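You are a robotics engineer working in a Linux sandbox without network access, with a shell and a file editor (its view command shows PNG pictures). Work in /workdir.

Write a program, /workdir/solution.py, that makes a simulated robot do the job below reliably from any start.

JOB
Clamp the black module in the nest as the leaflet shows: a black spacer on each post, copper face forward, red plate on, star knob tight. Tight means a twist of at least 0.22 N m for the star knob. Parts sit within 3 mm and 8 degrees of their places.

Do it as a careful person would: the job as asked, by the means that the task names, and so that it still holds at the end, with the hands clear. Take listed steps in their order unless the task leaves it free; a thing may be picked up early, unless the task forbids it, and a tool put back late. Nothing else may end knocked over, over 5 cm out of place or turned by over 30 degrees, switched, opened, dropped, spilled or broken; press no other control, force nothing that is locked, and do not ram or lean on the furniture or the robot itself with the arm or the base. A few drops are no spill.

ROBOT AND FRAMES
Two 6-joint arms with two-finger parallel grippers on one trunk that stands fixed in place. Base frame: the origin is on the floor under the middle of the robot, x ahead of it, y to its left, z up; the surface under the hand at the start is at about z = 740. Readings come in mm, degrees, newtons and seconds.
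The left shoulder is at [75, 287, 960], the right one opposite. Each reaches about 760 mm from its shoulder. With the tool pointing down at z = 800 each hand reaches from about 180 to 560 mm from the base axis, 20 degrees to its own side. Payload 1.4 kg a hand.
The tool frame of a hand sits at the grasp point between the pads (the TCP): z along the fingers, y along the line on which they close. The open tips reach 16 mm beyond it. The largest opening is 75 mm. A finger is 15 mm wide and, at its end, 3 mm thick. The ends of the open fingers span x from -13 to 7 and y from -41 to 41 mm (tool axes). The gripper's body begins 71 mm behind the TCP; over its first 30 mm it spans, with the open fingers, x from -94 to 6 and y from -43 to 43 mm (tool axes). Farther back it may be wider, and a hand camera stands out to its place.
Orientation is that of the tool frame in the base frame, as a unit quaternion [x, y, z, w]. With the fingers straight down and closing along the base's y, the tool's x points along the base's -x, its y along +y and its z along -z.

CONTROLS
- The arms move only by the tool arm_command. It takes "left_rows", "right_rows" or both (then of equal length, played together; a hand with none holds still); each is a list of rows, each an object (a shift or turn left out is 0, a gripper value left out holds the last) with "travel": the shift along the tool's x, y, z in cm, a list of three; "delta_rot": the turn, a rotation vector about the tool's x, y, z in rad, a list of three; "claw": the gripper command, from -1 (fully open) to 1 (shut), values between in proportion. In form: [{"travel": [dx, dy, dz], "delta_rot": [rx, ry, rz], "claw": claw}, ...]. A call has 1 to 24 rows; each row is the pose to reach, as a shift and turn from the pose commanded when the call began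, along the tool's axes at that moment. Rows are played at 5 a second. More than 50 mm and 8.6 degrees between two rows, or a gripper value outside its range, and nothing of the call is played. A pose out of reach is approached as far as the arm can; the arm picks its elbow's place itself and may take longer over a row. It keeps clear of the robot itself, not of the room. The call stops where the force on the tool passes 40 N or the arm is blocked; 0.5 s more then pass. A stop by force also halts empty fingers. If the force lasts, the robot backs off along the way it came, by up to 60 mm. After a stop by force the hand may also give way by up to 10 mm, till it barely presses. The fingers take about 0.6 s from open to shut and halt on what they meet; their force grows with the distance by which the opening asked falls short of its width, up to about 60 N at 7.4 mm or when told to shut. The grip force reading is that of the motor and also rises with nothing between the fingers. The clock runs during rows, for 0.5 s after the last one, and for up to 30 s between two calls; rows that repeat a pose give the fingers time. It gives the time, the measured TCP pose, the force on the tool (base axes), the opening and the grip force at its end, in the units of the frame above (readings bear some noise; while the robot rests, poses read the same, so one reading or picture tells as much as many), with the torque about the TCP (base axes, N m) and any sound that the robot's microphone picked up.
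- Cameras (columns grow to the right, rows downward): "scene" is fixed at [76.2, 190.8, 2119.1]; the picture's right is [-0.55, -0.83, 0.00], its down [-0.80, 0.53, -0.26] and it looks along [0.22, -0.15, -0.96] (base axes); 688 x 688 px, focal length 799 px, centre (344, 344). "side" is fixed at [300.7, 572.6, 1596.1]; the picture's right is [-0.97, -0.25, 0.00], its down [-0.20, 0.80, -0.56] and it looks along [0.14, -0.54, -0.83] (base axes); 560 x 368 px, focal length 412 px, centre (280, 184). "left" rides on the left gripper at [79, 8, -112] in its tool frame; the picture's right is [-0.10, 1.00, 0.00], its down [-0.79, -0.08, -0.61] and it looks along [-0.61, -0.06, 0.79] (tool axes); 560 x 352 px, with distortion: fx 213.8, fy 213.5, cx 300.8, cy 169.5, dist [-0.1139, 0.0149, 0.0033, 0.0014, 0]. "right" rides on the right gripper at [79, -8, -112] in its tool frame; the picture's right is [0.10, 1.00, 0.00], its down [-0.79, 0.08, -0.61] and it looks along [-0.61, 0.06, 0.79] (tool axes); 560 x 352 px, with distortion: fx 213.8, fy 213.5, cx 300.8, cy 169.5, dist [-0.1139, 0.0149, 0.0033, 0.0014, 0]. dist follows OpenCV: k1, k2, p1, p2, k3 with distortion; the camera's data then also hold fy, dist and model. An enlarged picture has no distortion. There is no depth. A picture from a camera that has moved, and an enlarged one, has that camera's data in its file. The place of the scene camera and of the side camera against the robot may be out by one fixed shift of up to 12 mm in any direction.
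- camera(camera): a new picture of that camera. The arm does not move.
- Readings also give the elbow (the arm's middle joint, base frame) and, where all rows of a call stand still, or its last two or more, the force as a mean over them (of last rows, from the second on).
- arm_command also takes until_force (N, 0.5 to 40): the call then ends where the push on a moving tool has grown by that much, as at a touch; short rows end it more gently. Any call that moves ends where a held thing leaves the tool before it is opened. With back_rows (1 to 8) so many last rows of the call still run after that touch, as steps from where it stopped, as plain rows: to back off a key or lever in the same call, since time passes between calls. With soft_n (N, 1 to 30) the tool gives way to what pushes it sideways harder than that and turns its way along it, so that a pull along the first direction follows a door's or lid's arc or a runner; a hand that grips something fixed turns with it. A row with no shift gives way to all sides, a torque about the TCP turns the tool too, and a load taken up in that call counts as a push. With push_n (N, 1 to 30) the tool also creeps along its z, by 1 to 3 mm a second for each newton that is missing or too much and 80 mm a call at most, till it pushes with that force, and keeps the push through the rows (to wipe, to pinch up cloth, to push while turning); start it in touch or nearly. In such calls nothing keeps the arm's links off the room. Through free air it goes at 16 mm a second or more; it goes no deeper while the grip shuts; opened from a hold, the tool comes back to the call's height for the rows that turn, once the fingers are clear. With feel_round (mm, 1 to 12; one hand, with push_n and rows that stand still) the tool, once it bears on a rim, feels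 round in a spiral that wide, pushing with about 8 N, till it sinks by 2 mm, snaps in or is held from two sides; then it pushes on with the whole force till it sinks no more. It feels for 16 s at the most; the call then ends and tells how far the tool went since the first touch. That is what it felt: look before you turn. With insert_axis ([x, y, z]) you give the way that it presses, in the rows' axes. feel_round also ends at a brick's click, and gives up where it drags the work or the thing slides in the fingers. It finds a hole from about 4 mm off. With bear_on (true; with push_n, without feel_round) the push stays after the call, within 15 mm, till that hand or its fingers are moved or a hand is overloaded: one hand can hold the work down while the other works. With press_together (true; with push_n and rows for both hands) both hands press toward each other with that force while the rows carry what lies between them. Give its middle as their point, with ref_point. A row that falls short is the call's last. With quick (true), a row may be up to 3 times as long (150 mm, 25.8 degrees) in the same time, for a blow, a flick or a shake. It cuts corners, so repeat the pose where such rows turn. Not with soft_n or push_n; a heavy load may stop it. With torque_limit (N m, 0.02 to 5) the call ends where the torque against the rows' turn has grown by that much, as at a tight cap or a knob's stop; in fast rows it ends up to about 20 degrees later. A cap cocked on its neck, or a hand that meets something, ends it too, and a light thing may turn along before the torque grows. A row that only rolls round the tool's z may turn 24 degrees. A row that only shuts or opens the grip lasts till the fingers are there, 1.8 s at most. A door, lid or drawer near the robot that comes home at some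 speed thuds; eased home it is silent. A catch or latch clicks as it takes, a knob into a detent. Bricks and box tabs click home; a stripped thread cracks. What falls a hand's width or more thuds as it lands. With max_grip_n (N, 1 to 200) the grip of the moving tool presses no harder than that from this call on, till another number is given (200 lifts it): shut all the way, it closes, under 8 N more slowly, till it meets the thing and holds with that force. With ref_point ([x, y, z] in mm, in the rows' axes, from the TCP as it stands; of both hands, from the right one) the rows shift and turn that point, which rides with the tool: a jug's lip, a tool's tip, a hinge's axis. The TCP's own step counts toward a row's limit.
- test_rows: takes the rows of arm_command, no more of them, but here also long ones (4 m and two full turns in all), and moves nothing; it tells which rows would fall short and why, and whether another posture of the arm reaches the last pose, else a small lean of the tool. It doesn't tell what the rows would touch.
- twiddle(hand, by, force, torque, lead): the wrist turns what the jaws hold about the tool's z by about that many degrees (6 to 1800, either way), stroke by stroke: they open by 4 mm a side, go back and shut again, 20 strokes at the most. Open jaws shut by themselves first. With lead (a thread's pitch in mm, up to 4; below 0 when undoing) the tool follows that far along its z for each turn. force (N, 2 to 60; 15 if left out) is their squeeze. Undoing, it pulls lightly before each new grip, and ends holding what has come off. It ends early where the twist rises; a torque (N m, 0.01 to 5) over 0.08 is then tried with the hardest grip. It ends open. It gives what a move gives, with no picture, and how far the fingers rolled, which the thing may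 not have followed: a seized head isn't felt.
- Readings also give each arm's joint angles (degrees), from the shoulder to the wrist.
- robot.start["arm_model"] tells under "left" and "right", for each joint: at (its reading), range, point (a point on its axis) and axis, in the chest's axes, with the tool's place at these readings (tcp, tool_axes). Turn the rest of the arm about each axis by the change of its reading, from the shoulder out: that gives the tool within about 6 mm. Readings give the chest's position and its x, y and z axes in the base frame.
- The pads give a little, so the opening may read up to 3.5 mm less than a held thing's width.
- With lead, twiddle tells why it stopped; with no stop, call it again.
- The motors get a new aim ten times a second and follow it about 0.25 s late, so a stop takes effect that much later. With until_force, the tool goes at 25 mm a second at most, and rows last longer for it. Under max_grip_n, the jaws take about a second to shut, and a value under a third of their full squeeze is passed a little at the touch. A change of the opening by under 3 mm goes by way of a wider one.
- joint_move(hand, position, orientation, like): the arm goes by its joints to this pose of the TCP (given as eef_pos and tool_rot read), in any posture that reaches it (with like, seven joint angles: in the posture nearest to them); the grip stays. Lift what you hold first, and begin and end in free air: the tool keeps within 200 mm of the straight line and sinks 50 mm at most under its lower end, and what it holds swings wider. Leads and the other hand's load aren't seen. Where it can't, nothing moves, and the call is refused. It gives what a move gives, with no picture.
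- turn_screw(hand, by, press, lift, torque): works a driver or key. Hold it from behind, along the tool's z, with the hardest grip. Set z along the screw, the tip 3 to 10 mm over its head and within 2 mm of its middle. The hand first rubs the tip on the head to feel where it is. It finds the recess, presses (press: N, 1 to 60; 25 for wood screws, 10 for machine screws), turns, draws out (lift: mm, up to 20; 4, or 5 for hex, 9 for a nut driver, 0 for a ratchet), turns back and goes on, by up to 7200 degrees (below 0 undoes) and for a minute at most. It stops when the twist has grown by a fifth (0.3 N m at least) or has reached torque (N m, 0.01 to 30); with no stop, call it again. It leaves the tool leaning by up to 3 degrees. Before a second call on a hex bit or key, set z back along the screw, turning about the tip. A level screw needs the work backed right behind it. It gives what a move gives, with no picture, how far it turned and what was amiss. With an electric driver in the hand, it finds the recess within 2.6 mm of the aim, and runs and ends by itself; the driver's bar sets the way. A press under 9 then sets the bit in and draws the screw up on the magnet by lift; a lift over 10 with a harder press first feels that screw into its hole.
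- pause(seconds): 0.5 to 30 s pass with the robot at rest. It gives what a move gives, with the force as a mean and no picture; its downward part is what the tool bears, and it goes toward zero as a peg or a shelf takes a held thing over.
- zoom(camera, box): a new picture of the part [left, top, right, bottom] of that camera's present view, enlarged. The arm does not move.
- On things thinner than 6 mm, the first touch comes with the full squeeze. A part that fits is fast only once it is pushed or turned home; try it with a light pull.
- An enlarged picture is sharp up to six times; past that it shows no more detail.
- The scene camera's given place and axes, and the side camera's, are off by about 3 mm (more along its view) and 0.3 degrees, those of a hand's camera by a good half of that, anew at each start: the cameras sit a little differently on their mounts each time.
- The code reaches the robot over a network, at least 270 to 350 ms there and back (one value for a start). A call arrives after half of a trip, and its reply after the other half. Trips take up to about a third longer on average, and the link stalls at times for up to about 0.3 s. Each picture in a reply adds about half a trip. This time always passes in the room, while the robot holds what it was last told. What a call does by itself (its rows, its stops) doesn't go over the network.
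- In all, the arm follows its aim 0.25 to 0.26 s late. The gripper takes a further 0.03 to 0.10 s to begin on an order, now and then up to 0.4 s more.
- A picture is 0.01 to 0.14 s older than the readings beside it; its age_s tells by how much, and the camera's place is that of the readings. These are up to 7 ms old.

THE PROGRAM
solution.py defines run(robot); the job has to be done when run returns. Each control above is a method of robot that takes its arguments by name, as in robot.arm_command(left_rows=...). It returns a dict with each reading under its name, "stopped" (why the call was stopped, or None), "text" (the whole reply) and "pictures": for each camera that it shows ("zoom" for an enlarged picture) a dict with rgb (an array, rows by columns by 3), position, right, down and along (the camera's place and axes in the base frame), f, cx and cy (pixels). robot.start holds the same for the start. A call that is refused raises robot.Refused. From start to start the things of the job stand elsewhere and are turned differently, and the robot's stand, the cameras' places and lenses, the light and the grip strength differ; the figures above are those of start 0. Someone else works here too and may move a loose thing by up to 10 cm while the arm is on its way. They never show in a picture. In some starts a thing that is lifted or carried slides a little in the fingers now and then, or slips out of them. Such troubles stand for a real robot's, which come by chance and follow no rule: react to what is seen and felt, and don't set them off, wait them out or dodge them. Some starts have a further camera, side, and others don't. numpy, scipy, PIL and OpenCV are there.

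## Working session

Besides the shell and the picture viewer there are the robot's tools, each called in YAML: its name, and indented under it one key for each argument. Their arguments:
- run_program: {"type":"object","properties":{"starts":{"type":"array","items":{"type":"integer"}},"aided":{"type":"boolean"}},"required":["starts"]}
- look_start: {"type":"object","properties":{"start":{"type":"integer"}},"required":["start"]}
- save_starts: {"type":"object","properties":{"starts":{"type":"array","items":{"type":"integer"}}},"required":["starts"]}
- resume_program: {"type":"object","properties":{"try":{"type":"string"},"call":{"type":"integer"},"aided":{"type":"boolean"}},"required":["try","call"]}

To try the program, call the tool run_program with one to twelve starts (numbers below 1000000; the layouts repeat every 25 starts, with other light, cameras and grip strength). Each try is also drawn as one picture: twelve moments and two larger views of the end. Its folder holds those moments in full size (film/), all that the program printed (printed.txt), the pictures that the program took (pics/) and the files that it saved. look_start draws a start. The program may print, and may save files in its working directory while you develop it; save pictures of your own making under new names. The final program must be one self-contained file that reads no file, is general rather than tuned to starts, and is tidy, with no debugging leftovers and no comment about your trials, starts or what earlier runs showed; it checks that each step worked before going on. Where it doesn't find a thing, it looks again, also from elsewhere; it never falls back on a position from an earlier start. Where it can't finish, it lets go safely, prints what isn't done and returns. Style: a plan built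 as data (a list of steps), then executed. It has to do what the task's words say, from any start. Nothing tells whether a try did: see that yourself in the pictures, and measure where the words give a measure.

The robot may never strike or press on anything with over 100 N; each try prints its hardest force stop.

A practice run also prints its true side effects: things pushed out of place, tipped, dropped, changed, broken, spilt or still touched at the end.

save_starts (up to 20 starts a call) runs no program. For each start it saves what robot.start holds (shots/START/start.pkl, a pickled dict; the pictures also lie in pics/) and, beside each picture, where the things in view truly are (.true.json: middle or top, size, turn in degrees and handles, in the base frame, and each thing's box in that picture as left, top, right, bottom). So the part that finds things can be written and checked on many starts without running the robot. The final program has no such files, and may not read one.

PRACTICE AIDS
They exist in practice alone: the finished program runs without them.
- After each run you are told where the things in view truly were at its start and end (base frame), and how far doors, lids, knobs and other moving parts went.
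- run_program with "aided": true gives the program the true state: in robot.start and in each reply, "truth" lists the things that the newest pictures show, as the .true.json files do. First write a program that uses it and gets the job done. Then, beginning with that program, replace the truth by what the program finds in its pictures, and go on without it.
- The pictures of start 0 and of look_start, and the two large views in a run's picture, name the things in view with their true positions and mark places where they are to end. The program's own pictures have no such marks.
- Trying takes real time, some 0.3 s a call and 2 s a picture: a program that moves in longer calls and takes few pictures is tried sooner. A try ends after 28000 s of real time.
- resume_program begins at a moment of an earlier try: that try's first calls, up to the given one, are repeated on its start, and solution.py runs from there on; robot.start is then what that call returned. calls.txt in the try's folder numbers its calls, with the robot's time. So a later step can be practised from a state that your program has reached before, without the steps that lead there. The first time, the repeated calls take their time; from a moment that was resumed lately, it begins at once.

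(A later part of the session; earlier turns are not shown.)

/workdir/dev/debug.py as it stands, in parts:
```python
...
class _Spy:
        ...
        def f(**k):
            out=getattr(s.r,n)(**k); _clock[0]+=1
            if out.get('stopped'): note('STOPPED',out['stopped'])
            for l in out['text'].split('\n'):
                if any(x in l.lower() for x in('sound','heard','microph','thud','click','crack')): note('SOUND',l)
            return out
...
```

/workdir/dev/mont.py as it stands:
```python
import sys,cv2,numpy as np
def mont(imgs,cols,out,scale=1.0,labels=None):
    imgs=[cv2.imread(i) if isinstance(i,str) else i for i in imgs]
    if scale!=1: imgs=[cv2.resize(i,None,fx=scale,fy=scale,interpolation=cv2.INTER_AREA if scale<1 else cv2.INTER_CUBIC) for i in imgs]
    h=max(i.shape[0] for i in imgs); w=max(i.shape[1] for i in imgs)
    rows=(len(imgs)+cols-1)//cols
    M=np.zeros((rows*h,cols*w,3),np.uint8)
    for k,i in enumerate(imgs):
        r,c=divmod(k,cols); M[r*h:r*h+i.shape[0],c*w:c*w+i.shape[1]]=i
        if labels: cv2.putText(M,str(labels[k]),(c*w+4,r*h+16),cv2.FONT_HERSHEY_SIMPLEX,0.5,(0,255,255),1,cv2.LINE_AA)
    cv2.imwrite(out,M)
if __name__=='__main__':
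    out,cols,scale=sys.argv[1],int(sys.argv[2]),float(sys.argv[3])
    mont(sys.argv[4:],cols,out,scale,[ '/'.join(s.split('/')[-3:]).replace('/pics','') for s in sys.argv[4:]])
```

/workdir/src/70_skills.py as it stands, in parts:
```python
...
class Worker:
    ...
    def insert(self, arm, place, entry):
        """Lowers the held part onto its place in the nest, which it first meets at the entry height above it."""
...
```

```bash
cd /workdir; cat src/60_planner.py src/80_plan.py; cat dev/p13.py; cat dev/final.py
```

```text
# ---------------------------------------------------------------- choosing grips and ways

CARRY_Z = TABLE_Z + STUD_TOP + 10
LEANS = [(tilt, 0) for tilt in (0, 10, 20, 27, 33, 38)]
QUARTER_TURN_LEANS = [(35, -20), (-30, 20)]
OPENING = 11.0
STROKE = 60 * DEG
RELAY_COST = 6.0
FINGER = np.r_[fingers(0)[2].points, filled(fingers(0)[2:3], 4.5), filled(fingers(0)[3:], 13)]
BODY = filled([box((-94, 6), (-62, 62), (-100, -54), BLACK), box((58, 100), (-28, 28), (-135, -92), BLACK)], 21)


def hand_points(gap):
    finger = FINGER + (0, gap / 2, 0)
    return np.r_[finger, finger * (1, -1, 1), BODY]


def placed(Ts, points):
    """The points under each of many poses."""
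    return points @ np.swapaxes(Ts[..., :3, :3], -1, -2) + Ts[..., None, :3, 3]


class Grips:
    """The ways to hold a kind: tool poses in its frame, for each side and lean.

    A side is a rest of the kind (its number), the hand's turn (degrees), the width gripped, the place of the
    fingertips and a cost of taking it so. A lean is the hand's tilt (degrees) and how far beyond that place it grips.
    """

    def __init__(self, kind, sides, leans=LEANS):
        rests, _, self.widths, _, self.costs = (np.array(column) for column in zip(*sides))
        self.hands, self.standing = np.array([hand_points(width + OPENING) for width in self.widths]), rests == 0
        self.alike = np.eye(len(sides), dtype=bool) | np.outer(self.standing, self.standing) & (kind.period < np.pi)
        self.centred = np.array([beyond == 0 for _, beyond in leans])
        self.T = np.array([[inv(kind.rests[rest]) @ self.grip(turn * DEG, tips, tilt * DEG, beyond) for tilt, beyond in leans]
                           for rest, turn, _, tips, _ in sides])

    @staticmethod
    def grip(turn, tips, tilt, beyond):
        R = pointing(turn, tilt)
        pinch = R @ (-2, 0, 9) - rot([0, 0, turn])[:, 0] * beyond
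        return pose(R, np.subtract(tips, (*pinch[:2], (FINGER @ R.T)[:, 2].min())))


GRIPS = {
    SPACER: Grips(SPACER, [(0, turn, 22, (0, 0, 3.5), 0) for turn in range(0, 360, 15)]
                  + [(1, turn, 22 if turn % 180 else 16, (0, 0, 3.5), 0) for turn in range(0, 360, 90)], LEANS + [(-20, 0)]),
    KNOB: Grips(KNOB, [(0, turn, 35, (0, 0, 21.5), np.inf if turn % 60 else 0) for turn in range(0, 360, 15)]
                + [(rest, turn, 38.5, (0, y, 10), 0) for rest, y in ((1, -9), (2, -11)) for turn in (90, 270)],
                LEANS + [(-33, 0)]),
    PLATE: Grips(PLATE, [(0, turn, 60 if turn % 180 else 10, (0, -10, 8.5), 0) for turn in range(0, 360, 90)]),
    MODULE: Grips(MODULE, [(rest, turn, 20, (0, 0, 21.5), 0) for rest in (0, 1) for turn in (0, 180)]
                  + [(rest, turn, 42, tips, cost) for rest in (2, 3) for turn in (0, 180)
                     for tips, cost in (((0, 0, 3.5), 0), ((-22, 0, 12), 25), ((22, 0, 12), 25))], LEANS + QUARTER_TURN_LEANS)}


def costs(bench, arm, thing, T):
    """What each grip costs with a thing at pose T: inf where it is out of reach or has no room."""
    grips = GRIPS[thing.kind]
    tools = T @ grips.T
    above = shift(z=CARRY_Z - thing.kind.heights(T).min()) @ tools
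    q = arm.roughly(tools)
    slack = np.minimum(arm.chain.slack(q), arm.chain.slack(arm.roughly(above)))
    room = (tools[..., 2, :3] @ BODY.T + tools[..., 2, 3:]).min(-1) - TABLE_Z - 12
    closes_level = np.abs((thing.kind.rest(T) @ grips.T)[..., 2, 1]) < 0.1
    usable = (slack > 3) & (room > 1.5) & closes_level
    if usable.any():
        points = placed(tools[usable], grips.hands[np.nonzero(usable)[0]])
        room[usable] = np.minimum(room[usable], bench.room(np.concatenate([points, points + (0, 0, 25)], 1), thing))
    tilt = np.arccos(np.clip(-tools[..., 2, 2], -1, 1))
    cost = 30 / np.clip(room, 1, 15) + 60 / np.clip(slack, 1, 25) + (tilt / (20 * DEG)) ** 2
    for failed in arm.failed_at:
        cost += 10 * (np.abs(q - failed).max(-1) < 8 * DEG)
    return np.where(usable & (room > 1.5), cost + (q[..., 5] / 1.2) ** 2 + 6 * q[..., 4] ** 2, np.inf)


def roomiest_gap(bench, thing, tool, width):
    """The opening that keeps the fingers farthest both from a thing of this width and from its neighbours."""
    def clearance(gap):
        points = apply(tool, hand_points(gap))
        return min((gap - width) / 2, bench.room(np.r_[points, points + (0, 0, 25)], thing) + OPENING / 2 - 3)
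    return max(np.minimum(width + OPENING + np.arange(0, 11, 2), 75), key=clearance)


def stroke_costs(bench, arm, knob, T):
    """What each grip on the knob costs at the worst point of a clockwise stroke that begins with it."""
    cost = costs(bench, arm, knob, T)[GRIPS[KNOB].standing]
    return np.max([np.roll(cost, k, 0) for k in range(1 + round(len(cost) * STROKE / (2 * np.pi)))], axis=0)


class Transfer:
    """The cheapest way for one arm to take a thing from one pose and set it down at another."""

    def __init__(self, arm, thing, goal, take, leave, final=False):
        grips = GRIPS[thing.kind]
        total = np.where(grips.alike[..., None], (take + grips.costs[:, None])[:, None] + leave, np.inf)
        first, second, lean = np.unravel_index(total.argmin(), total.shape)
        self.arm, self.thing, self.cost, self.final = arm, thing, total.min(), final
        self.grip, self.width = grips.T[first, lean], grips.widths[first]
        self.goal = goal @ grips.T[second, lean] @ inv(self.grip)


def free_poses(bench, thing):
    """Poses on the table where a thing can be set down for a new grip.

    A fallen one may also be stood up or put on end, and a spacer left on its rim to drop flat.
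    """
    kind, now = thing.kind, thing.kind.rest(thing.T)
    rests = [rest for rest in kind.rests if rest is now or tilt_of(now) > 1 and (rest[2, 2] > 0.2 or abs(rest[2, 0]) > 0.5)]
    if kind is SPACER and tilt_of(now) > 1:
        rests.append(kind.grounded((35, 0, 0)))
    stances = [upright(0, 0, TABLE_Z, yaw * DEG) @ rest for rest in rests
               for yaw in (range(0, 360, 20) if kind.period > np.pi or tilt_of(rest) > 0.1 else [0])]
    body, spots, poses = filled(kind.bulk, 12), [], []
    for x, y, _ in sorted(bench.spots, key=lambda spot: np.hypot(spot[0] - 340, 0.6 * (spot[1] - 0.3 * thing.T[1, 3]))):
        if len(spots) < 14 and all(np.hypot(x - u, y - v) > 40 for u, v in spots):
            Ts = shift(x, y) @ np.array(stances)
            Ts = Ts[bench.room(placed(Ts, body), thing) > 18]
            spots += [(x, y)] * bool(len(Ts))
            poses += list(Ts)
    return poses


def choose(bench, arms, things, goal):
    """The next transfer that brings one of the things to a goal, by way of up to three free poses if need be."""
    def cheapest(transfers):
        return min(transfers, key=lambda transfer: transfer.cost)

    take = {(arm, thing): costs(bench, arm, thing, thing.T) for arm in arms for thing in things}
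    leave = {arm: np.where(GRIPS[things[0].kind].centred, costs(bench, arm, things[0], goal), np.inf) for arm in arms}
    best = cheapest(Transfer(arm, thing, goal, cost, leave[arm], final=True) for (arm, thing), cost in take.items())
    if best.cost < 30:
        return best
    thing = min(take, key=lambda key: take[key].min())[1]
    relays = [(T, {arm: costs(bench, arm, thing, T) for arm in arms}) for T in free_poses(bench, thing)]
    for _ in range(3 if relays else 0):
        onward = [RELAY_COST + min(Transfer(arm, thing, goal, there[arm], leave[arm]).cost for arm in arms) for _, there in relays]
        best = cheapest([best] + [Transfer(arm, thing, T, take[arm, thing], there[arm] + rest)
                                  for (T, there), rest in zip(relays, onward) for arm in arms])
        leave = {arm: np.min([there[arm] + rest for (_, there), rest in zip(relays, onward)], axis=0) for arm in arms}
    return best


def route(bench, arm, goal, gap):
    """Readings along a free way from where the arm is to a true pose."""
    points, but = hand_points(gap), ()
    if arm.held is not None:
        points, but = np.r_[points, apply(arm.grip, filled(arm.held.kind.bulk, 12))], (arm.held,)
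    start = arm.T
    ways = []
    for back, up in ((0, 0), (30, 20), (70, 30), (120, 50)):
        corners = [start, shift(-back, 0, up) @ start, shift(-back, 0, up) @ goal, goal] if back else [start, goal]
        if min(arm.chain.slack(arm.readings(T)) for T in corners[1:-1] or [goal]) < -2:
            continue
        Ts = []
        for A, B in zip(corners, corners[1:]):
            first, last = arm.readings(A), arm.readings(B)
            count = 2 + int(max(norm(A[:3, 3] - B[:3, 3]) / 26, np.abs(last - first).max() / (5.5 * DEG)))
            for part in eased(count):
                T = arm.truly(first + (last - first) * part)
                Ts.append(shift(z=A[2, 3] + (B[2, 3] - A[2, 3]) * part - T[2, 3]) @ T)
        room = bench.room(placed(np.array(Ts), points), *but)
        ways.append((room.min(), Ts))
        if room.min() >= min(10, room[0] - 1, room[-1] - 1):
            break
    room, Ts = max(ways, key=lambda way: way[0], default=(0, []))
    if room < 2:
        raise Trouble("no free way for the arm")
    return [arm.readings(T) for T in Ts]


def viewpoints(bench, arm, target):
    """Tool poses, clear of everything, from which the hand's camera sees a point."""
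    Ts = []
    for yaw, tilt, away in itertools.product(range(-120, 121, 20), (-10, 5, 20, 35), (200, 260, 320)):
        R = pointing(yaw * DEG, tilt * DEG)
        Ts.append(pose(R, target - R @ (arm.mount[:3, 3] + away * np.array([-0.4, 0, 0.917]))))
    Ts = np.array(Ts)
    Ts = Ts[(arm.chain.slack(arm.roughly(Ts)) > 10) & (Ts[:, 2, 3] > CARRY_Z + 35)]
    return Ts[bench.room(placed(Ts, hand_points(75))) > 39]


# ---------------------------------------------------------------- the plan

Step = namedtuple("Step", "text skill arguments")
ATTEMPTS = 6


def build_plan():
    return [Step("find the nest and calibrate the arms", Worker.prepare, ()),
            *[Step(f"put a spacer on post {n}", Worker.put, (SPACER, (*post, DECK), POST_TOP))
              for n, post in enumerate(POSTS, 1)],
            Step("put the module in its pocket, copper face forward", Worker.put, (MODULE, POCKET, DECK, 8)),
            Step("put the red plate on", Worker.put, (PLATE, (0, 0, DECK + SPACER.height), STUD_TOP)),
            Step("set the star knob on the stud", Worker.put, (KNOB, (*STUD, PLATE_TOP + THREAD_LENGTH), STUD_TOP)),
            Step("tighten the star knob", Worker.tighten, ()),
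            Step("check the plate and take the hands clear", Worker.finish, ())]


def succeeds(robot, what, action, *arguments):
    try:
        action(*arguments)
    except (Trouble, robot.Refused, np.linalg.LinAlgError) as trouble:
        print(f"Trouble ({what}): {trouble}")
        note("TROUBLE", what, trouble)
        return False
    return True


def run(robot):
    worker, plan = Worker(robot), build_plan()
    for done, step in enumerate(plan):
        for _ in range(ATTEMPTS):
            note_step(worker, done)
            if succeeds(robot, step.text, step.skill, worker, *step.arguments):
                break
            for _ in range(3):
                if succeeds(robot, "free the hand", worker.recover):
                    break
        else:
            succeeds(robot, "take the hands clear", worker.park)
            print("Not done: " + "; ".join(step.text for step in plan[done:]))
            return
    print("The module is clamped and the knob is tight.")
# practice probe: the fixed cameras do not find the nest
_sr=Worker.survey_room
def _s(self,camera):
    if self.bench.nest is not None: _sr(self,camera)
Worker.survey_room=_s
"""builds the clean solution.py: src without the logging lines"""
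import glob,re
s=''.join(open(f).read() for f in sorted(glob.glob('/workdir/src/*.py')))
s=re.sub(r'(?m)^ *note(_step)?\(.*\n','',s)
s=re.sub(r'\n+(# -{20,} .*)\n+',r'\n\n\n\1\n\n',s) if False else re.sub(r'\n+(# -{20,} )',r'\n\n\n\1',s)
compile(s,'solution.py','exec'); open('/workdir/solution.py','w').write(s); print(len(s.splitlines()),'lines')
```

```bash
cd /workdir; cat src/70_skills.py
```

```text
# ---------------------------------------------------------------- skills

HOLD_SIGMA = spread((1.5, 0.6, 1.5), (0.4, 0.8, 0.4))
PECKS = [(0, 0), (0, 0), (1.8, 0), (-1.8, 0), (0, 1.8), (0, -1.8)]
TIGHT, GUARD = 0.55, 0.9


class Worker:
    def __init__(self, robot):
        self.robot, self.bench = robot, Bench()
        self.arms = [Arm(robot, name) for name in ("left", "right")]
        self.cameras = [Camera(robot, name) for name in ("scene", "side") if name in robot.start["pictures"]]
        self.busy, self.searches = None, 0

    # ---- moving

    def nearest_arm(self, point):
        """The arm to send to a point; the working one is spared a change for a small gain."""
        return min(self.arms, key=lambda arm: norm(point - arm.chain.base) - 50 * (arm is self.busy))

    def park(self):
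        """Draws the working arm back beside its shoulder, out of the other's way and the cameras' view."""
        arm = self.busy
        if arm is not None:
            turn = np.sign(arm.chain.base[1]) * 65 * DEG
            self.travel(arm, pose(pointing(turn, 0), arm.chain.base + 215 * np.array([np.cos(turn), np.sin(turn), 0])))
        self.busy = None

    def rise(self, arm):
        lowest = apply(arm.T, hand_points(0))[:, 2].min()
        if arm.held is not None:
            lowest = min(lowest, arm.held.kind.heights(arm.T @ arm.grip).min())
        tops = [thing.kind.heights(thing.T).max() for thing in self.bench.things
                if thing.kind in (KNOB, MODULE) and thing is not arm.held]
        clear = max([CARRY_Z] + [top + 12 for top in tops])
        if lowest < clear - 3:
            arm.line(shift(z=clear - lowest) @ arm.T, 18)

    def travel(self, arm, goal, gap=None):
        if self.busy is not arm:
            self.park()
        self.busy = arm
        arm.play(arm.leading(route(self.bench, arm, goal, arm.gap if gap is None else gap)), gap)
        if not arm.command_known:
            with suppress(self.robot.Refused):
                arm.jump(arm.readings(goal))

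    # ---- looking

    def in_the_way(self, arm, *but):
        """All that a hand's camera may see besides the given things."""
        scene = [(fingers(arm.gap, UNKNOWN, 1.0), arm.T)] + self.bench.scene(arm.held, *but)
        if arm.held is not None and arm.held not in but:
            scene.append((arm.held.kind.solids, arm.T @ arm.grip))
        return scene

    def survey_from(self, arm):
        self.bench.survey(arm.look(), arm.look, [(fingers(arm.gap, UNKNOWN, 6.0), arm.T)])

    def survey_room(self, camera):
        self.park()
        self.bench.survey(camera.picture(), camera.picture)

    def overlook(self, arm, target, rank=0):
        """Brings a hand's camera to one of the places from which it looks down on a point."""
        options = viewpoints(self.bench, arm, target)
        if not len(options):
            raise Trouble("no place to look from")
        eyes = (options @ arm.mount)[:, :3, 3] - target
        order = np.argsort(np.hypot(*eyes[:, :2].T) - eyes[:, 2] + 40 * np.abs(arm.roughly(options)[:, 5]))
        self.travel(arm, options[order[rank * len(order) // 3]], 60)

    def survey_near(self, target):
        arm = self.nearest_arm(target)
        self.overlook(arm, target, self.searches % 3)
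        self.survey_from(arm)

    @staticmethod
    def look_until(found, looks):
        for look, where in looks:
            if not found():
                try:
                    look(where)
                except Trouble as trouble:
                    print(f"While searching: {trouble}")

    def search(self):
        """Looks for the parts that are not accounted for, from one place after another."""
        bench = self.bench
        looks = [(self.survey_near, np.r_[bench.fallen[kind][:2], TABLE_Z])
                 for kind in bench.missing() if kind in bench.fallen]
        if not looks and self.busy is not None:
            looks.append((self.survey_from, self.busy))
        looks.append((self.survey_room, self.cameras[0]))
        looks += [(self.survey_near, apply(bench.nest.T, (x, -50, 0))) for x in (-280, -90, 90, 280)]
        self.look_until(lambda: not bench.missing(), looks)
        self.searches += bool(bench.fallen)
        for kind in bench.missing():
            bench.fallen.setdefault(kind, bench.nest.T[:3, 3])

    def calibrate(self, arm):
        """Learns where the arm and its fingers truly are, from views of the nest in unlike postures."""
        nest = self.bench.nest
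        options = viewpoints(self.bench, arm, apply(nest.T, (0, 0, 25)))
        postures, tried, views = arm.roughly(options), [], []
        while len(arm.sightings) < 5 and len(tried) < min(9, len(options)):
            apart = np.linalg.norm(postures[:, None] - postures[tried], axis=2).min(1) if tried else arm.chain.slack(postures)
            tried.append(apart.argmax())
            self.travel(arm, options[tried[-1]], 60)
            doubt = 20 if len(arm.sightings) > 1 else 45
            view = arm.look(np.r_[nest.cage(doubt / 2), apply(arm.T, [(0, -45, 0), (0, 45, 0)])])
            others = self.in_the_way(arm)[:1]
            guesses = [shift(*view.T[:3, 2] * deeper) @ nest.T @ upright(0, 0, 0, yaw * DEG)
                       for deeper in (-doubt / 2, 0, doubt / 2) for yaw in (-4, 0, 4)]
            found = sweep(view, NEST.solids, guesses, others, int(doubt * view.f / 200))
            fit = Fit([view], NEST.solids, found, spread(20, 4), others, reaches=(16, 10, 6, 3, 3))
            if fit.share > 0.55 and fit.count > 60:
                arm.sightings.append((arm.q.copy(), nest.T @ inv(fit.T) @ view.T))
                arm.calibrate()
            view.T = arm.mount
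            views.append(view)
        if len(arm.sightings) < 3:
            raise Trouble(f"the {arm.name} hand's camera does not find the nest")
        if views:
            arm.mount = inv(Fit(views, fingers(arm.gap), np.eye(4), spread(2, 0.001), reaches=(8, 5, 3)).T) @ arm.mount
            arm.calibrate()

    def sight(self, arm, thing, T, reach):
        """Where the hand's camera sees a loose thing that should lie within reach of pose T.

        A thing that was seen a moment ago and is now hidden behind another keeps its pose.
        """
        view, kind = arm.look(thing.cage(reach + 4, T)), thing.kind
        others, yaws = self.in_the_way(arm, thing), (-6, 0, 6)
        if reach > 8:
            whole = view.inside(view.project(apply(T, kind.corners))).all()
            fit, agrees = self.bench.locate(view, kind, T, yaws, reach, others, trust=1.15 if whole else 2)
        elif len(Outline(view, kind.solids, T, others).points) < 24:
            return T
        else:
            tilt = 3 if tilt_of(T @ inv(kind.rest(T))) > DEG else 0.5
            fit = Fit([view], kind.solids, T, spread(2, (tilt, tilt, 1 if kind.shows_yaw(T) else 0.01)), others,
                      (20, 10, 5, 3, 3), kind.footing(T))
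            if fit.share < 0.8:
                fit = max(fit, self.bench.match(view, kind, T, yaws, reach, others), key=lambda fit: fit.merit)
            agrees = 1.0 if fit.share > 0.8 else agreement(view, kind.solids, fit.T, others)
        note("sight", [(round(fit.share, 2), fit.count, round(agrees, 2))])
        if fit.share < 0.55 or fit.count < 12 or agrees < (0.78 if reach > 8 else 0.6):
            self.bench.lose(thing, T)
            raise Trouble(f"the {kind.name} is not where it was seen")
        return kind.levelled(fit.T)

    def sight_nest(self, arm, T, doubt, view=None):
        """Refines the nest's pose as the hand's camera sees it, by its own edges and the parts on its posts."""
        nest = self.bench.nest
        view = view or arm.look(nest.cage(0, T))
        on_posts = [thing for thing in self.bench.things if thing.fixed and thing.kind in (SPACER, PLATE)]
        solids = NEST.solids + [solid.moved(inv(nest.T) @ thing.T) for thing in on_posts for solid in thing.kind.solids]
        others = [(part, T @ inv(nest.T) @ at) for part, at in self.bench.scene(arm.held, nest, *on_posts)]
        others += self.in_the_way(arm, *[thing for thing in self.bench.things if thing is not arm.held])
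        fit = Fit([view], solids, T, spread(doubt, 0.4), others, reaches=(8, 5, 3, 2) if doubt < 2 else (14, 8, 5, 3, 2))
        return fit.T if fit.share > 0.5 else T

    def sight_held(self, arm):
        """Measures how the part sits in the fingers, in which it may have slid or swung."""
        thing, guess = arm.held, arm.T @ arm.grip
        view, solids, others = arm.look(thing.cage(6, guess)), thing.kind.solids, self.in_the_way(arm, thing)
        fit = Fit([view], solids, guess, HOLD_SIGMA, others, (22, 12, 6, 3, 3), arm.T)
        if fit.share < 0.95:
            slides = [arm.T @ nudge([0, 0, out, 0, swing * DEG, 0]) @ arm.grip for out in (0, 6) for swing in range(-24, 25, 6)]
            found = sweep(view, solids, slides, others, int(view.f / 16))
            wide = Fit([view], solids, guess, HOLD_SIGMA * (4, 1.5, 4, 2, 12, 2), others, (16, 10, 6, 3, 3), arm.T, found)
            if wide.share > fit.share + 0.05 and wide.count > 0.8 * fit.count:
                fit = wide
        if fit.share < 0.4:
            raise Trouble(f"the {thing.kind.name} does not sit well in the fingers")
        arm.grip = inv(arm.T) @ fit.T

    def confirm(self, arm, thing):
        """Checks that a part stands at its place in the nest, from a second and third side if need be."""
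        nest, kind = self.bench.nest, thing.kind
        for rank in range(3):
            if rank:
                self.overlook(arm, thing.T[:3, 3], rank - 1)
            view = arm.look(np.r_[nest.cage(0), thing.cage(0)])
            moved = self.sight_nest(arm, nest.T, 3, view) @ inv(nest.T)
            others = self.in_the_way(arm)[:1] + [(solids, moved @ T) for solids, T in self.bench.scene(thing)]
            fits = [Fit([view], kind.solids, moved @ thing.T @ upright(0, 0, 0, yaw * DEG), spread(1.5, (1, 1, 3)), others)
                    for yaw in (range(0, 60, 10) if kind is KNOB else [0])]
            fit = max(fits, key=lambda fit: fit.count * fit.share)
            off = fit.T[:3, 3] - (moved @ thing.T)[:3, 3]
            note("confirm", off, fit.share, fit.count, agreement(view, kind.solids, fit.T, others))
            if fit.share > 0.55 and norm(off) < 2.5 and agreement(view, kind.solids, fit.T, others) > 0.75:
                return
        raise Trouble(f"the {kind.name} is not seen at its place")

    def keep(self, arm, thing):
        """Counts a part as in its place only if it is seen there."""
        try:
            self.confirm(arm, thing)
        except Trouble:
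            self.bench.lose(thing, thing.T)
            raise

    # ---- handling

    def pick(self, transfer):
        """Grips a part and lifts it; False if it turned out to lie otherwise, so that the grip must be chosen anew."""
        arm, thing, grip = transfer.arm, transfer.thing, transfer.grip
        kind, width = thing.kind, transfer.width
        self.travel(arm, shift(z=CARRY_Z - TABLE_Z) @ thing.T @ grip, min(width + OPENING + 20, 75))
        seen = self.sight(arm, thing, thing.T, 30)
        change, thing.T = between(thing.T, kind.settled(seen)), kind.settled(seen)
        if norm(change[:3]) > 8 or norm(change[3:]) > 12 * DEG:
            return False
        rest, gap = kind.rest(seen), roomiest_gap(self.bench, thing, thing.T @ grip, width)
        hover = shift(*rest[2, :3] * (kind.heights(rest).max() + 6 - apply(rest @ grip, FINGER)[:, 2].min())) @ grip
        arm.line(seen @ hover, gap=gap)
        seen = self.sight(arm, thing, seen, 8)
        if abs(between(arm.T, seen @ hover)[1]) > (gap - width) / 2 - 3.5:
            arm.reach(seen @ hover, 1.5)
        arm.line(seen @ shift(*rest[2, :3] * 2) @ grip, 8)
        arm.reach(seen @ grip, 1.0)
        seen = self.sight(arm, thing, seen, 5)
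        arm.reach(seen @ grip, 2.5)
        off = between(arm.T, seen @ grip)
        if norm(off[:3]) > 7:
            raise Trouble(f"the fingers do not get round the {kind.name}")
        arm.play([arm.command] * 5, [(gap + width) / 2, width, 0, 0, 0])
        note("shut", off / [1, 1, 1, DEG, DEG, DEG], arm.gap)
        if abs(arm.gap - width + 1) > 4.5:
            raise Trouble(f"the fingers closed to {arm.gap:.0f} mm on the {kind.name}")
        arm.held = thing
        arm.grip = arm.first_grip = nudge(off * (1, 0, 1, 0, 1, 0)) @ inv(grip)
        self.rise(arm)
        return True

    def let_go(self, arm):
        arm.held = None
        arm.open(min(arm.gap + OPENING + 1.5, 75))
        self.rise(arm)

    def set_down(self, arm, goal):
        """Lowers the held part at a free pose until the table holds it back, and lets go."""
        tool = goal @ inv(arm.first_grip)
        self.travel(arm, shift(z=CARRY_Z - TABLE_Z) @ tool)
        arm.line(shift(z=14) @ tool)
        for depth in range(2, 20, 5):
            arm.line(shift(z=-depth) @ tool, 4)
            note("setting", depth, arm.T[2, 3] - tool[2, 3], arm.force)
            if arm.T[2, 3] - tool[2, 3] > 3 - depth:
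                break
        arm.held.T = arm.held.kind.settled(goal)
        self.let_go(arm)

    def fetch(self, kind, goal):
        """Takes a loose part into a hand that can bring it to its goal."""
        for _ in range(10):
            if not self.bench.loose(kind):
                raise Trouble(f"no {kind.name} is to be seen")
            transfer = choose(self.bench, self.arms, self.bench.loose(kind), goal)
            if not np.isfinite(transfer.cost):
                self.bench.lose(transfer.thing, transfer.thing.T)
                raise Trouble(f"no grip brings the {kind.name} to its place")
            arm, tool = transfer.arm, transfer.thing.T @ transfer.grip
            note("transfer", kind.name, arm.name, transfer.final, round(np.arccos(-tool[2, 2]) / DEG), transfer.cost, transfer.thing.T[:3, 3], transfer.thing.T[2, :3] * 10)
            try:
                picked = self.pick(transfer)
            except Trouble:
                arm.failed_at += [arm.roughly(tool)] * (arm.held is None)
                raise
            if picked and transfer.final:
                return transfer
            if picked:
                self.set_down(arm, transfer.goal)
        raise Trouble(f"the {kind.name} cannot be brought within reach")

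    def insert(self, arm, place, entry):
        """Lowers the held part onto its place in the nest, which it first meets at the entry height above it."""
        nest, drift = self.bench.nest.T, np.zeros(2)

        def error():
            return (inv(nest) @ arm.T @ arm.grip - place)[:3, 3]

        def tool(x, y, height):
            return nest @ shift(x, y, height) @ place @ inv(arm.grip)

        def sink(aim, height):
            """Lowers the part without turning the hand; tells whether it got there."""
            arm.line(shift(*nest[:3, :3] @ (np.r_[aim, height] - error())) @ arm.T, 3.5)
            note("down", error(), arm.force)
            return error()[2] < max(height + 3.5, 3)

        def shaken_down(height):
            arm.wiggle(1.0)
            note("wiggled", error(), arm.force)
            return error()[2] < max(height + 3.5, 3)

        self.travel(arm, tool(0, 0, max(CARRY_Z - (nest @ place)[2, 3], entry + 14)))
        for offset in np.array(PECKS):
            self.sight_held(arm)
            slid = between(arm.first_grip, arm.grip)
            if norm(slid[:3]) > 9 or norm(slid[3:]) > 8 * DEG:
                raise Trouble(f"the {arm.held.kind.name} has slid in the fingers")
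            nest, aim = self.sight_nest(arm, nest, 4), offset - drift
            arm.reach(tool(*aim, entry + 6), 1.5)
            nest = self.sight_nest(arm, nest, 1.5)
            note("above", error(), aim)
            arm.trim(arm.grip[:3, 3], tool(*aim, entry + 6))
            note("trimmed", error() - (*aim, 0))
            height, going = entry - 7, sink(aim, entry - 7)
            if not going:
                drift = np.clip(drift + 0.5 * (error()[:2] - offset), -2, 2)
            while (going or shaken_down(height)) and height > -3:
                height = max(error()[2] - 11, -3)
                going = sink(offset, height)
            self.sight_held(arm)
            note("seen", error(), arm.force)
            if error()[2] < 3.5 and norm(error()[:2]) < 4.5:
                return
            arm.line(shift(z=entry + 14 - error()[2]) @ arm.T, 8)
        raise Trouble(f"the {arm.held.kind.name} does not go down onto its place")

    def recover(self):
        """Brings the working hand up empty, with what it held set down where it came from."""
        arm = self.busy
        if arm is None:
            return
        if arm.held is not None and arm.gap < EMPTY:
            self.bench.lose(arm.held, arm.T @ arm.grip)
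            arm.held = None
        if arm.held is not None:
            arm.failed_at.append(arm.roughly(arm.held.T @ inv(arm.first_grip)))
            self.rise(arm)
            self.set_down(arm, arm.held.T)
        elif arm.shut and arm.gap > EMPTY:
            self.let_go(arm)
        else:
            self.rise(arm)
            arm.open(60)

    # ---- the steps of the job

    def prepare(self):
        """Parks both arms, finds the nest and the parts, and calibrates the arms."""
        for arm in self.arms:
            self.busy = arm
            self.park()
        looks = [(self.survey_room, camera) for camera in self.cameras]
        looks += [(self.survey_near, np.array([400, y, TABLE_Z])) for y in (0, 150, -150)]
        self.look_until(lambda: self.bench.nest is not None, looks)
        if self.bench.nest is None:
            self.searches += 1
            raise Trouble("the nest is not to be seen")
        for arm in self.arms:
            self.calibrate(arm)

    def put(self, kind, place, met_at, early=0.0):
        """Brings a part to its place in the nest, which it meets at one height; it may slide the last early mm."""
        bench = self.bench
        goal = bench.nest.T @ shift(*place)
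        if kind in bench.missing() and kind in bench.fallen and norm((bench.fallen[kind] - goal[:3, 3])[:2]) < 40:
            bench.things.append(Thing(kind, goal, fixed=True))
            with suppress(Trouble):
                return self.keep(self.nearest_arm(goal[:3, 3]), bench.things[-1])
        if bench.missing():
            self.search()
        transfer = self.fetch(kind, shift(z=early) @ goal)
        arm, thing = transfer.arm, transfer.thing
        self.insert(arm, inv(bench.nest.T) @ transfer.goal, met_at - place[2] - early)
        thing.T, thing.fixed = shift(z=-early) @ transfer.goal, True
        self.let_go(arm)
        self.keep(arm, thing)

    def tighten(self):
        """Runs the knob down its stud, stroke by stroke, until the twist has risen to TIGHT."""
        knob = next(thing for thing in self.bench.things if thing.kind is KNOB)
        seat = self.bench.nest.T @ shift(*STUD, PLATE_TOP)
        options = {arm: stroke_costs(self.bench, arm, knob, seat) for arm in self.arms}
        arm = min(options, key=lambda arm: options[arm].min())
        grip = GRIPS[KNOB].T[np.unravel_index(options[arm].argmin(), options[arm].shape)]
        height, gap = knob.T[2, 3] - seat[2, 3], 2 * KNOB.radius + OPENING

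        def tool(turn, lift=0.0):
            return seat @ upright(0, 0, height + lift, -turn) @ grip

        def turned():
            return -yaw_of(inv(seat) @ arm.T @ inv(grip))

        def twist():
            return (arm.moment + np.cross(arm.T[:3, 3] - seat[:3, 3], arm.force) / 1000)[2]

        def arc(first, last, lift=0.0):
            return [tool(turn, lift) for turn in np.linspace(first, last, 2 + int(abs(last - first) / (6.8 * DEG)))[1:]]

        self.travel(arm, tool(0, 30), gap)
        seat = self.sight_nest(arm, self.bench.nest.T, 3) @ shift(*STUD, PLATE_TOP)
        arm.line(tool(0, 2), 6)
        arm.reach(tool(0), 1.5)
        arm.play([arm.command] * 3, [30, 0, 0])
        felt = 0.0
        for stroke in range(70):
            if abs(arm.gap - 37) > 6:
                raise Trouble(f"the fingers closed to {arm.gap:.0f} mm on the knob")
            marks = np.linspace(0, STROKE, 2 if height > 0 and felt < 0.3 else 4)
            for first, last in zip(marks, marks[1:]):
                try:
                    arm.follow(arc(first, last, -4 if stroke % 12 < 2 else 0), torque_limit=GUARD)
                except Trouble:
                    arm.follow([tool(turned() + 3 * DEG)] * 2)
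                    break
                note("twist", stroke, last / DEG, turned() / DEG, float(twist()), arm.gap, (inv(seat) @ arm.T @ inv(grip))[:3, 3] - (0, 0, height))
                if twist() > TIGHT:
                    break
            felt = twist()
            height = max(height - PITCH * turned() / (2 * np.pi), 0)
            knob.T = seat @ shift(z=height)
            if felt > TIGHT:
                break
            back = arm.leading([arm.readings(T) for T in arc(turned(), 0)])
            arm.play([arm.q] * 4 + back + back[-1:] * 3, [None, gap, gap, gap] + [gap] * len(back) + [30, 0, 0])
        else:
            raise Trouble("the knob does not become tight")
        self.let_go(arm)
        knob.T = self.bench.nest.T @ shift(*STUD, PLATE_TOP)
        self.confirm(arm, knob)

    def finish(self):
        """Checks the plate once more and takes the hands clear."""
        self.confirm(self.busy or self.arms[0], next(thing for thing in self.bench.things if thing.kind is PLATE))
        self.park()
```

```bash
cd /workdir; ls runs/034_start138 runs/034_start138/pics | head -60; cat runs/034_start138/printed.txt | head -60; cat dev/pic.py; cat dev/debug.py
```

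```text
runs/034_start138:
calls.txt
film
film.png
log.txt
pics
printed.txt
solution.py
state0.b64
state20.b64
state35.b64
state52.b64
state71.b64
state86.b64

runs/034_start138/pics:
000_left.json
000_left.png
000_right.json
000_right.png
000_scene.json
000_scene.png
000_side.json
000_side.png
009_zoom.json
009_zoom.png
010_zoom.json
010_zoom.png
011_zoom.json
011_zoom.png
015_zoom.json
015_zoom.png
016_zoom.json
016_zoom.png
017_zoom.json
017_zoom.png
024_zoom.json
024_zoom.png
034_zoom.json
034_zoom.png
037_zoom.json
037_zoom.png
044_zoom.json
044_zoom.png
045_zoom.json
045_zoom.png
055_zoom.json
055_zoom.png
056_zoom.json
056_zoom.png
060_zoom.json
060_zoom.png
061_zoom.json
061_zoom.png
068_zoom.json
068_zoom.png
077_zoom.json
077_zoom.png
078_zoom.json
078_zoom.png
Trouble (find the nest and calibrate the arms): the nest is not to be seen
Trouble (find the nest and calibrate the arms): the nest is not to be seen
Trouble (find the nest and calibrate the arms): the nest is not to be seen
Trouble (find the nest and calibrate the arms): the nest is not to be seen
Trouble (find the nest and calibrate the arms): the nest is not to be seen
Trouble (find the nest and calibrate the arms): the nest is not to be seen
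Not done: find the nest and calibrate the arms; put a spacer on post 1; put a spacer on post 2; put a spacer on post 3; put a spacer on post 4; put the module in its pocket, copper face forward; put the red plate on; set the star knob on the stud; tighten the star knob; check the plate and take the hands clear
import sys; sys.path.insert(0,'/workdir/dev')
import glob
from mont import mont
def pic(run,clock):
    L=[l.split() for l in open(f'/workdir/runs/{run}/calls.txt') if l[0].isdigit()]
    after=sum(1 for l in L if l[3]=='zoom' and int(l[0])>clock)
    return sorted(glob.glob(f'/workdir/runs/{run}/pics/*_zoom.png'))[-1-after]
if __name__=='__main__':
    items=[a.split(':') for a in sys.argv[3:]]
    mont([pic(r,int(c)) for r,cs in items for c in cs.split(',')],int(sys.argv[1]),'/tmp/m.png',float(sys.argv[2]),[r[-2:]+' '+c for r,cs in items for c in cs.split(',')])
import os,time,pickle,sys
np.set_printoptions(suppress=True,precision=1,linewidth=200)
_log=open('log.txt','w'); _n=[0]; _clock=[0]
def note(*a):
    print(f'[{_clock[0]}]',*[round(x,2) if isinstance(x,float) else x for x in a],file=_log,flush=True)
_Fit=Fit
class Fit(_Fit):
    def __init__(self,views,solids,guess,*a,**k):
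        _Fit.__init__(self,views,solids,guess,*a,**k)
        fr=sys._getframe(1); who=fr.f_code.co_name
        while who in('match','locate','<listcomp>','<genexpr>'): fr=fr.f_back; who=fr.f_code.co_name
        if who in('identify','find_nest','<genexpr>') or who=='confirm' and solids is KNOB.solids and self.share<.5: return
        _n[0]+=1; v=views[0]
        im=np.ascontiguousarray((255*(v.rgb[:,:,::-1]/255)**.7).astype(np.uint8))
        if self.count:
            i=0
            for o in self.outlines:
                if o.view is v:
                    for p,g in zip(v.project(apply(self.T,o.points)),self.good[i:i+len(o.points)]):
                        cv2.circle(im,tuple(int(x) for x in (p-.5)*16),14,(0,255,0) if g else (255,0,255),-1,cv2.LINE_AA,4)
                i+=len(o.points)
        cv2.putText(im,f'{_n[0]} {who} {self.share:.2f}',(4,14),0,.5,(0,255,255),1)
        cv2.imwrite(f'f{_n[0]:03d}.jpg',im)
        pickle.dump((v.T,v.f,v.centre,guess,self.T,_clock[0]),open(f'f{_n[0]:03d}.pkl','wb'))
        note(' fit',_n[0],who,self.share,self.count,between(guess,self.T)/[1,1,1,DEG,DEG,DEG])
class _Spy:
    def __init__(s,r): s.r=r; s.start=r.start; s.Refused=r.Refused
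    def __getattr__(s,n):
        def f(**k):
            out=getattr(s.r,n)(**k); _clock[0]+=1
            if out.get('stopped'): note('STOPPED',out['stopped'])
            for l in out['text'].split('\n'):
                if any(x in l.lower() for x in('sound','heard','microph','thud','click','crack')): note('SOUND',l)
            return out
        return f
import base64,zlib
_KINDS={k.name:k for k in(NEST,LEAFLET,SPACER,MODULE,PLATE,KNOB)}
_ARM=('errors','mount','given_mount','command','command_known','asked','first_grip','failed_at','shut','q','gap','sightings','grip')
def save_state(w,extra=None):
    st=w.robot.start
    start={k:v for k,v in st.items() if k not in('pictures','truth','text')}
    start['pictures']={c:{**p,'rgb':np.zeros(p['rgb'].shape,np.uint8)} for c,p in st['pictures'].items()}
    d=dict(start=start,clock=_clock[0],things=[(t.kind.name,t.T,t.fixed) for t in w.bench.things],spots=w.bench.spots,fallen={k.name:v for k,v in w.bench.fallen.items()},busy=w.busy and w.busy.name,extra=extra,
           arms=[{k:getattr(a,k) for k in _ARM} for a in w.arms],held=[w.bench.things.index(a.held) if a.held in w.bench.things else None for a in w.arms])
    open(f'state{_clock[0]}.b64','wb').write(base64.b64encode(zlib.compress(pickle.dumps(d)))); note('STATE',extra)
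def load_state(robot,text):
    d=pickle.loads(zlib.decompress(base64.b64decode(text))); r=_Spy(robot); r.start=d['start']; w=Worker(r); _clock[0]=d['clock']
    w.bench.things=[Thing(_KINDS[n],T,f) for n,T,f in d['things']]; w.bench.nest,w.bench.leaflet=w.bench.things[:2]; w.bench.spots=d['spots']; w.bench.fallen={_KINDS[n]:(d['fallen'][n] if isinstance(d['fallen'],dict) else np.array([400.,0,800])) for n in d.get('fallen',())}
    for a,s,h in zip(w.arms,d['arms'],d['held']):
        a.__dict__.update(s); a.held=None if h is None else w.bench.things[h]
        if a.name==d['busy']: w.busy=a
    return w,d['extra']

def note_step(w,i):
    note('STEP',i,build_plan()[i].text); save_state(w,i)
_run=run
def run(robot):
    global TIGHT,GUARD
    PROBE(robot)
    _run(_Spy(robot))
def PROBE(robot): pass
```

```bash
cd /workdir; export OMP_NUM_THREADS=1; python3 - <<'E'
import sys; sys.path.insert(0,'dev')
from mont import mont
import glob
fs=sorted(glob.glob('runs/034_start138/pics/*_zoom.png'))[:12]
mont(fs,3,'/tmp/m.png',0.9,[f[-12:] for f in fs])
E
cat runs/034_start138/calls.txt | head -40
```

```text
1 3.3 s arm_command
2 4.4 s joint_move
3 9.9 s arm_command
4 11.0 s joint_move
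5 16.8 s arm_command
6 19.4 s arm_command
7 19.9 s zoom
8 20.7 s zoom
9 21.5 s zoom
10 27.8 s arm_command
11 30.7 s arm_command
12 31.1 s zoom
13 31.9 s zoom
14 32.7 s zoom
15 39.1 s arm_command
16 41.2 s arm_command
17 46.9 s arm_command
18 49.0 s arm_command
19 49.4 s zoom
20 51.5 s arm_command
21 52.9 s arm_command
22 58.6 s arm_command
23 60.8 s arm_command
24 66.6 s arm_command
25 69.1 s arm_command
26 69.5 s zoom
27 73.6 s arm_command
28 74.0 s zoom
29 80.2 s arm_command
30 83.1 s arm_command
31 88.8 s arm_command
32 91.8 s arm_command
33 92.2 s zoom
34 93.0 s zoom
35 95.2 s arm_command
36 96.5 s arm_command
37 102.3 s arm_command
38 105.2 s arm_command
39 110.9 s arm_command
40 114.0 s arm_command
```

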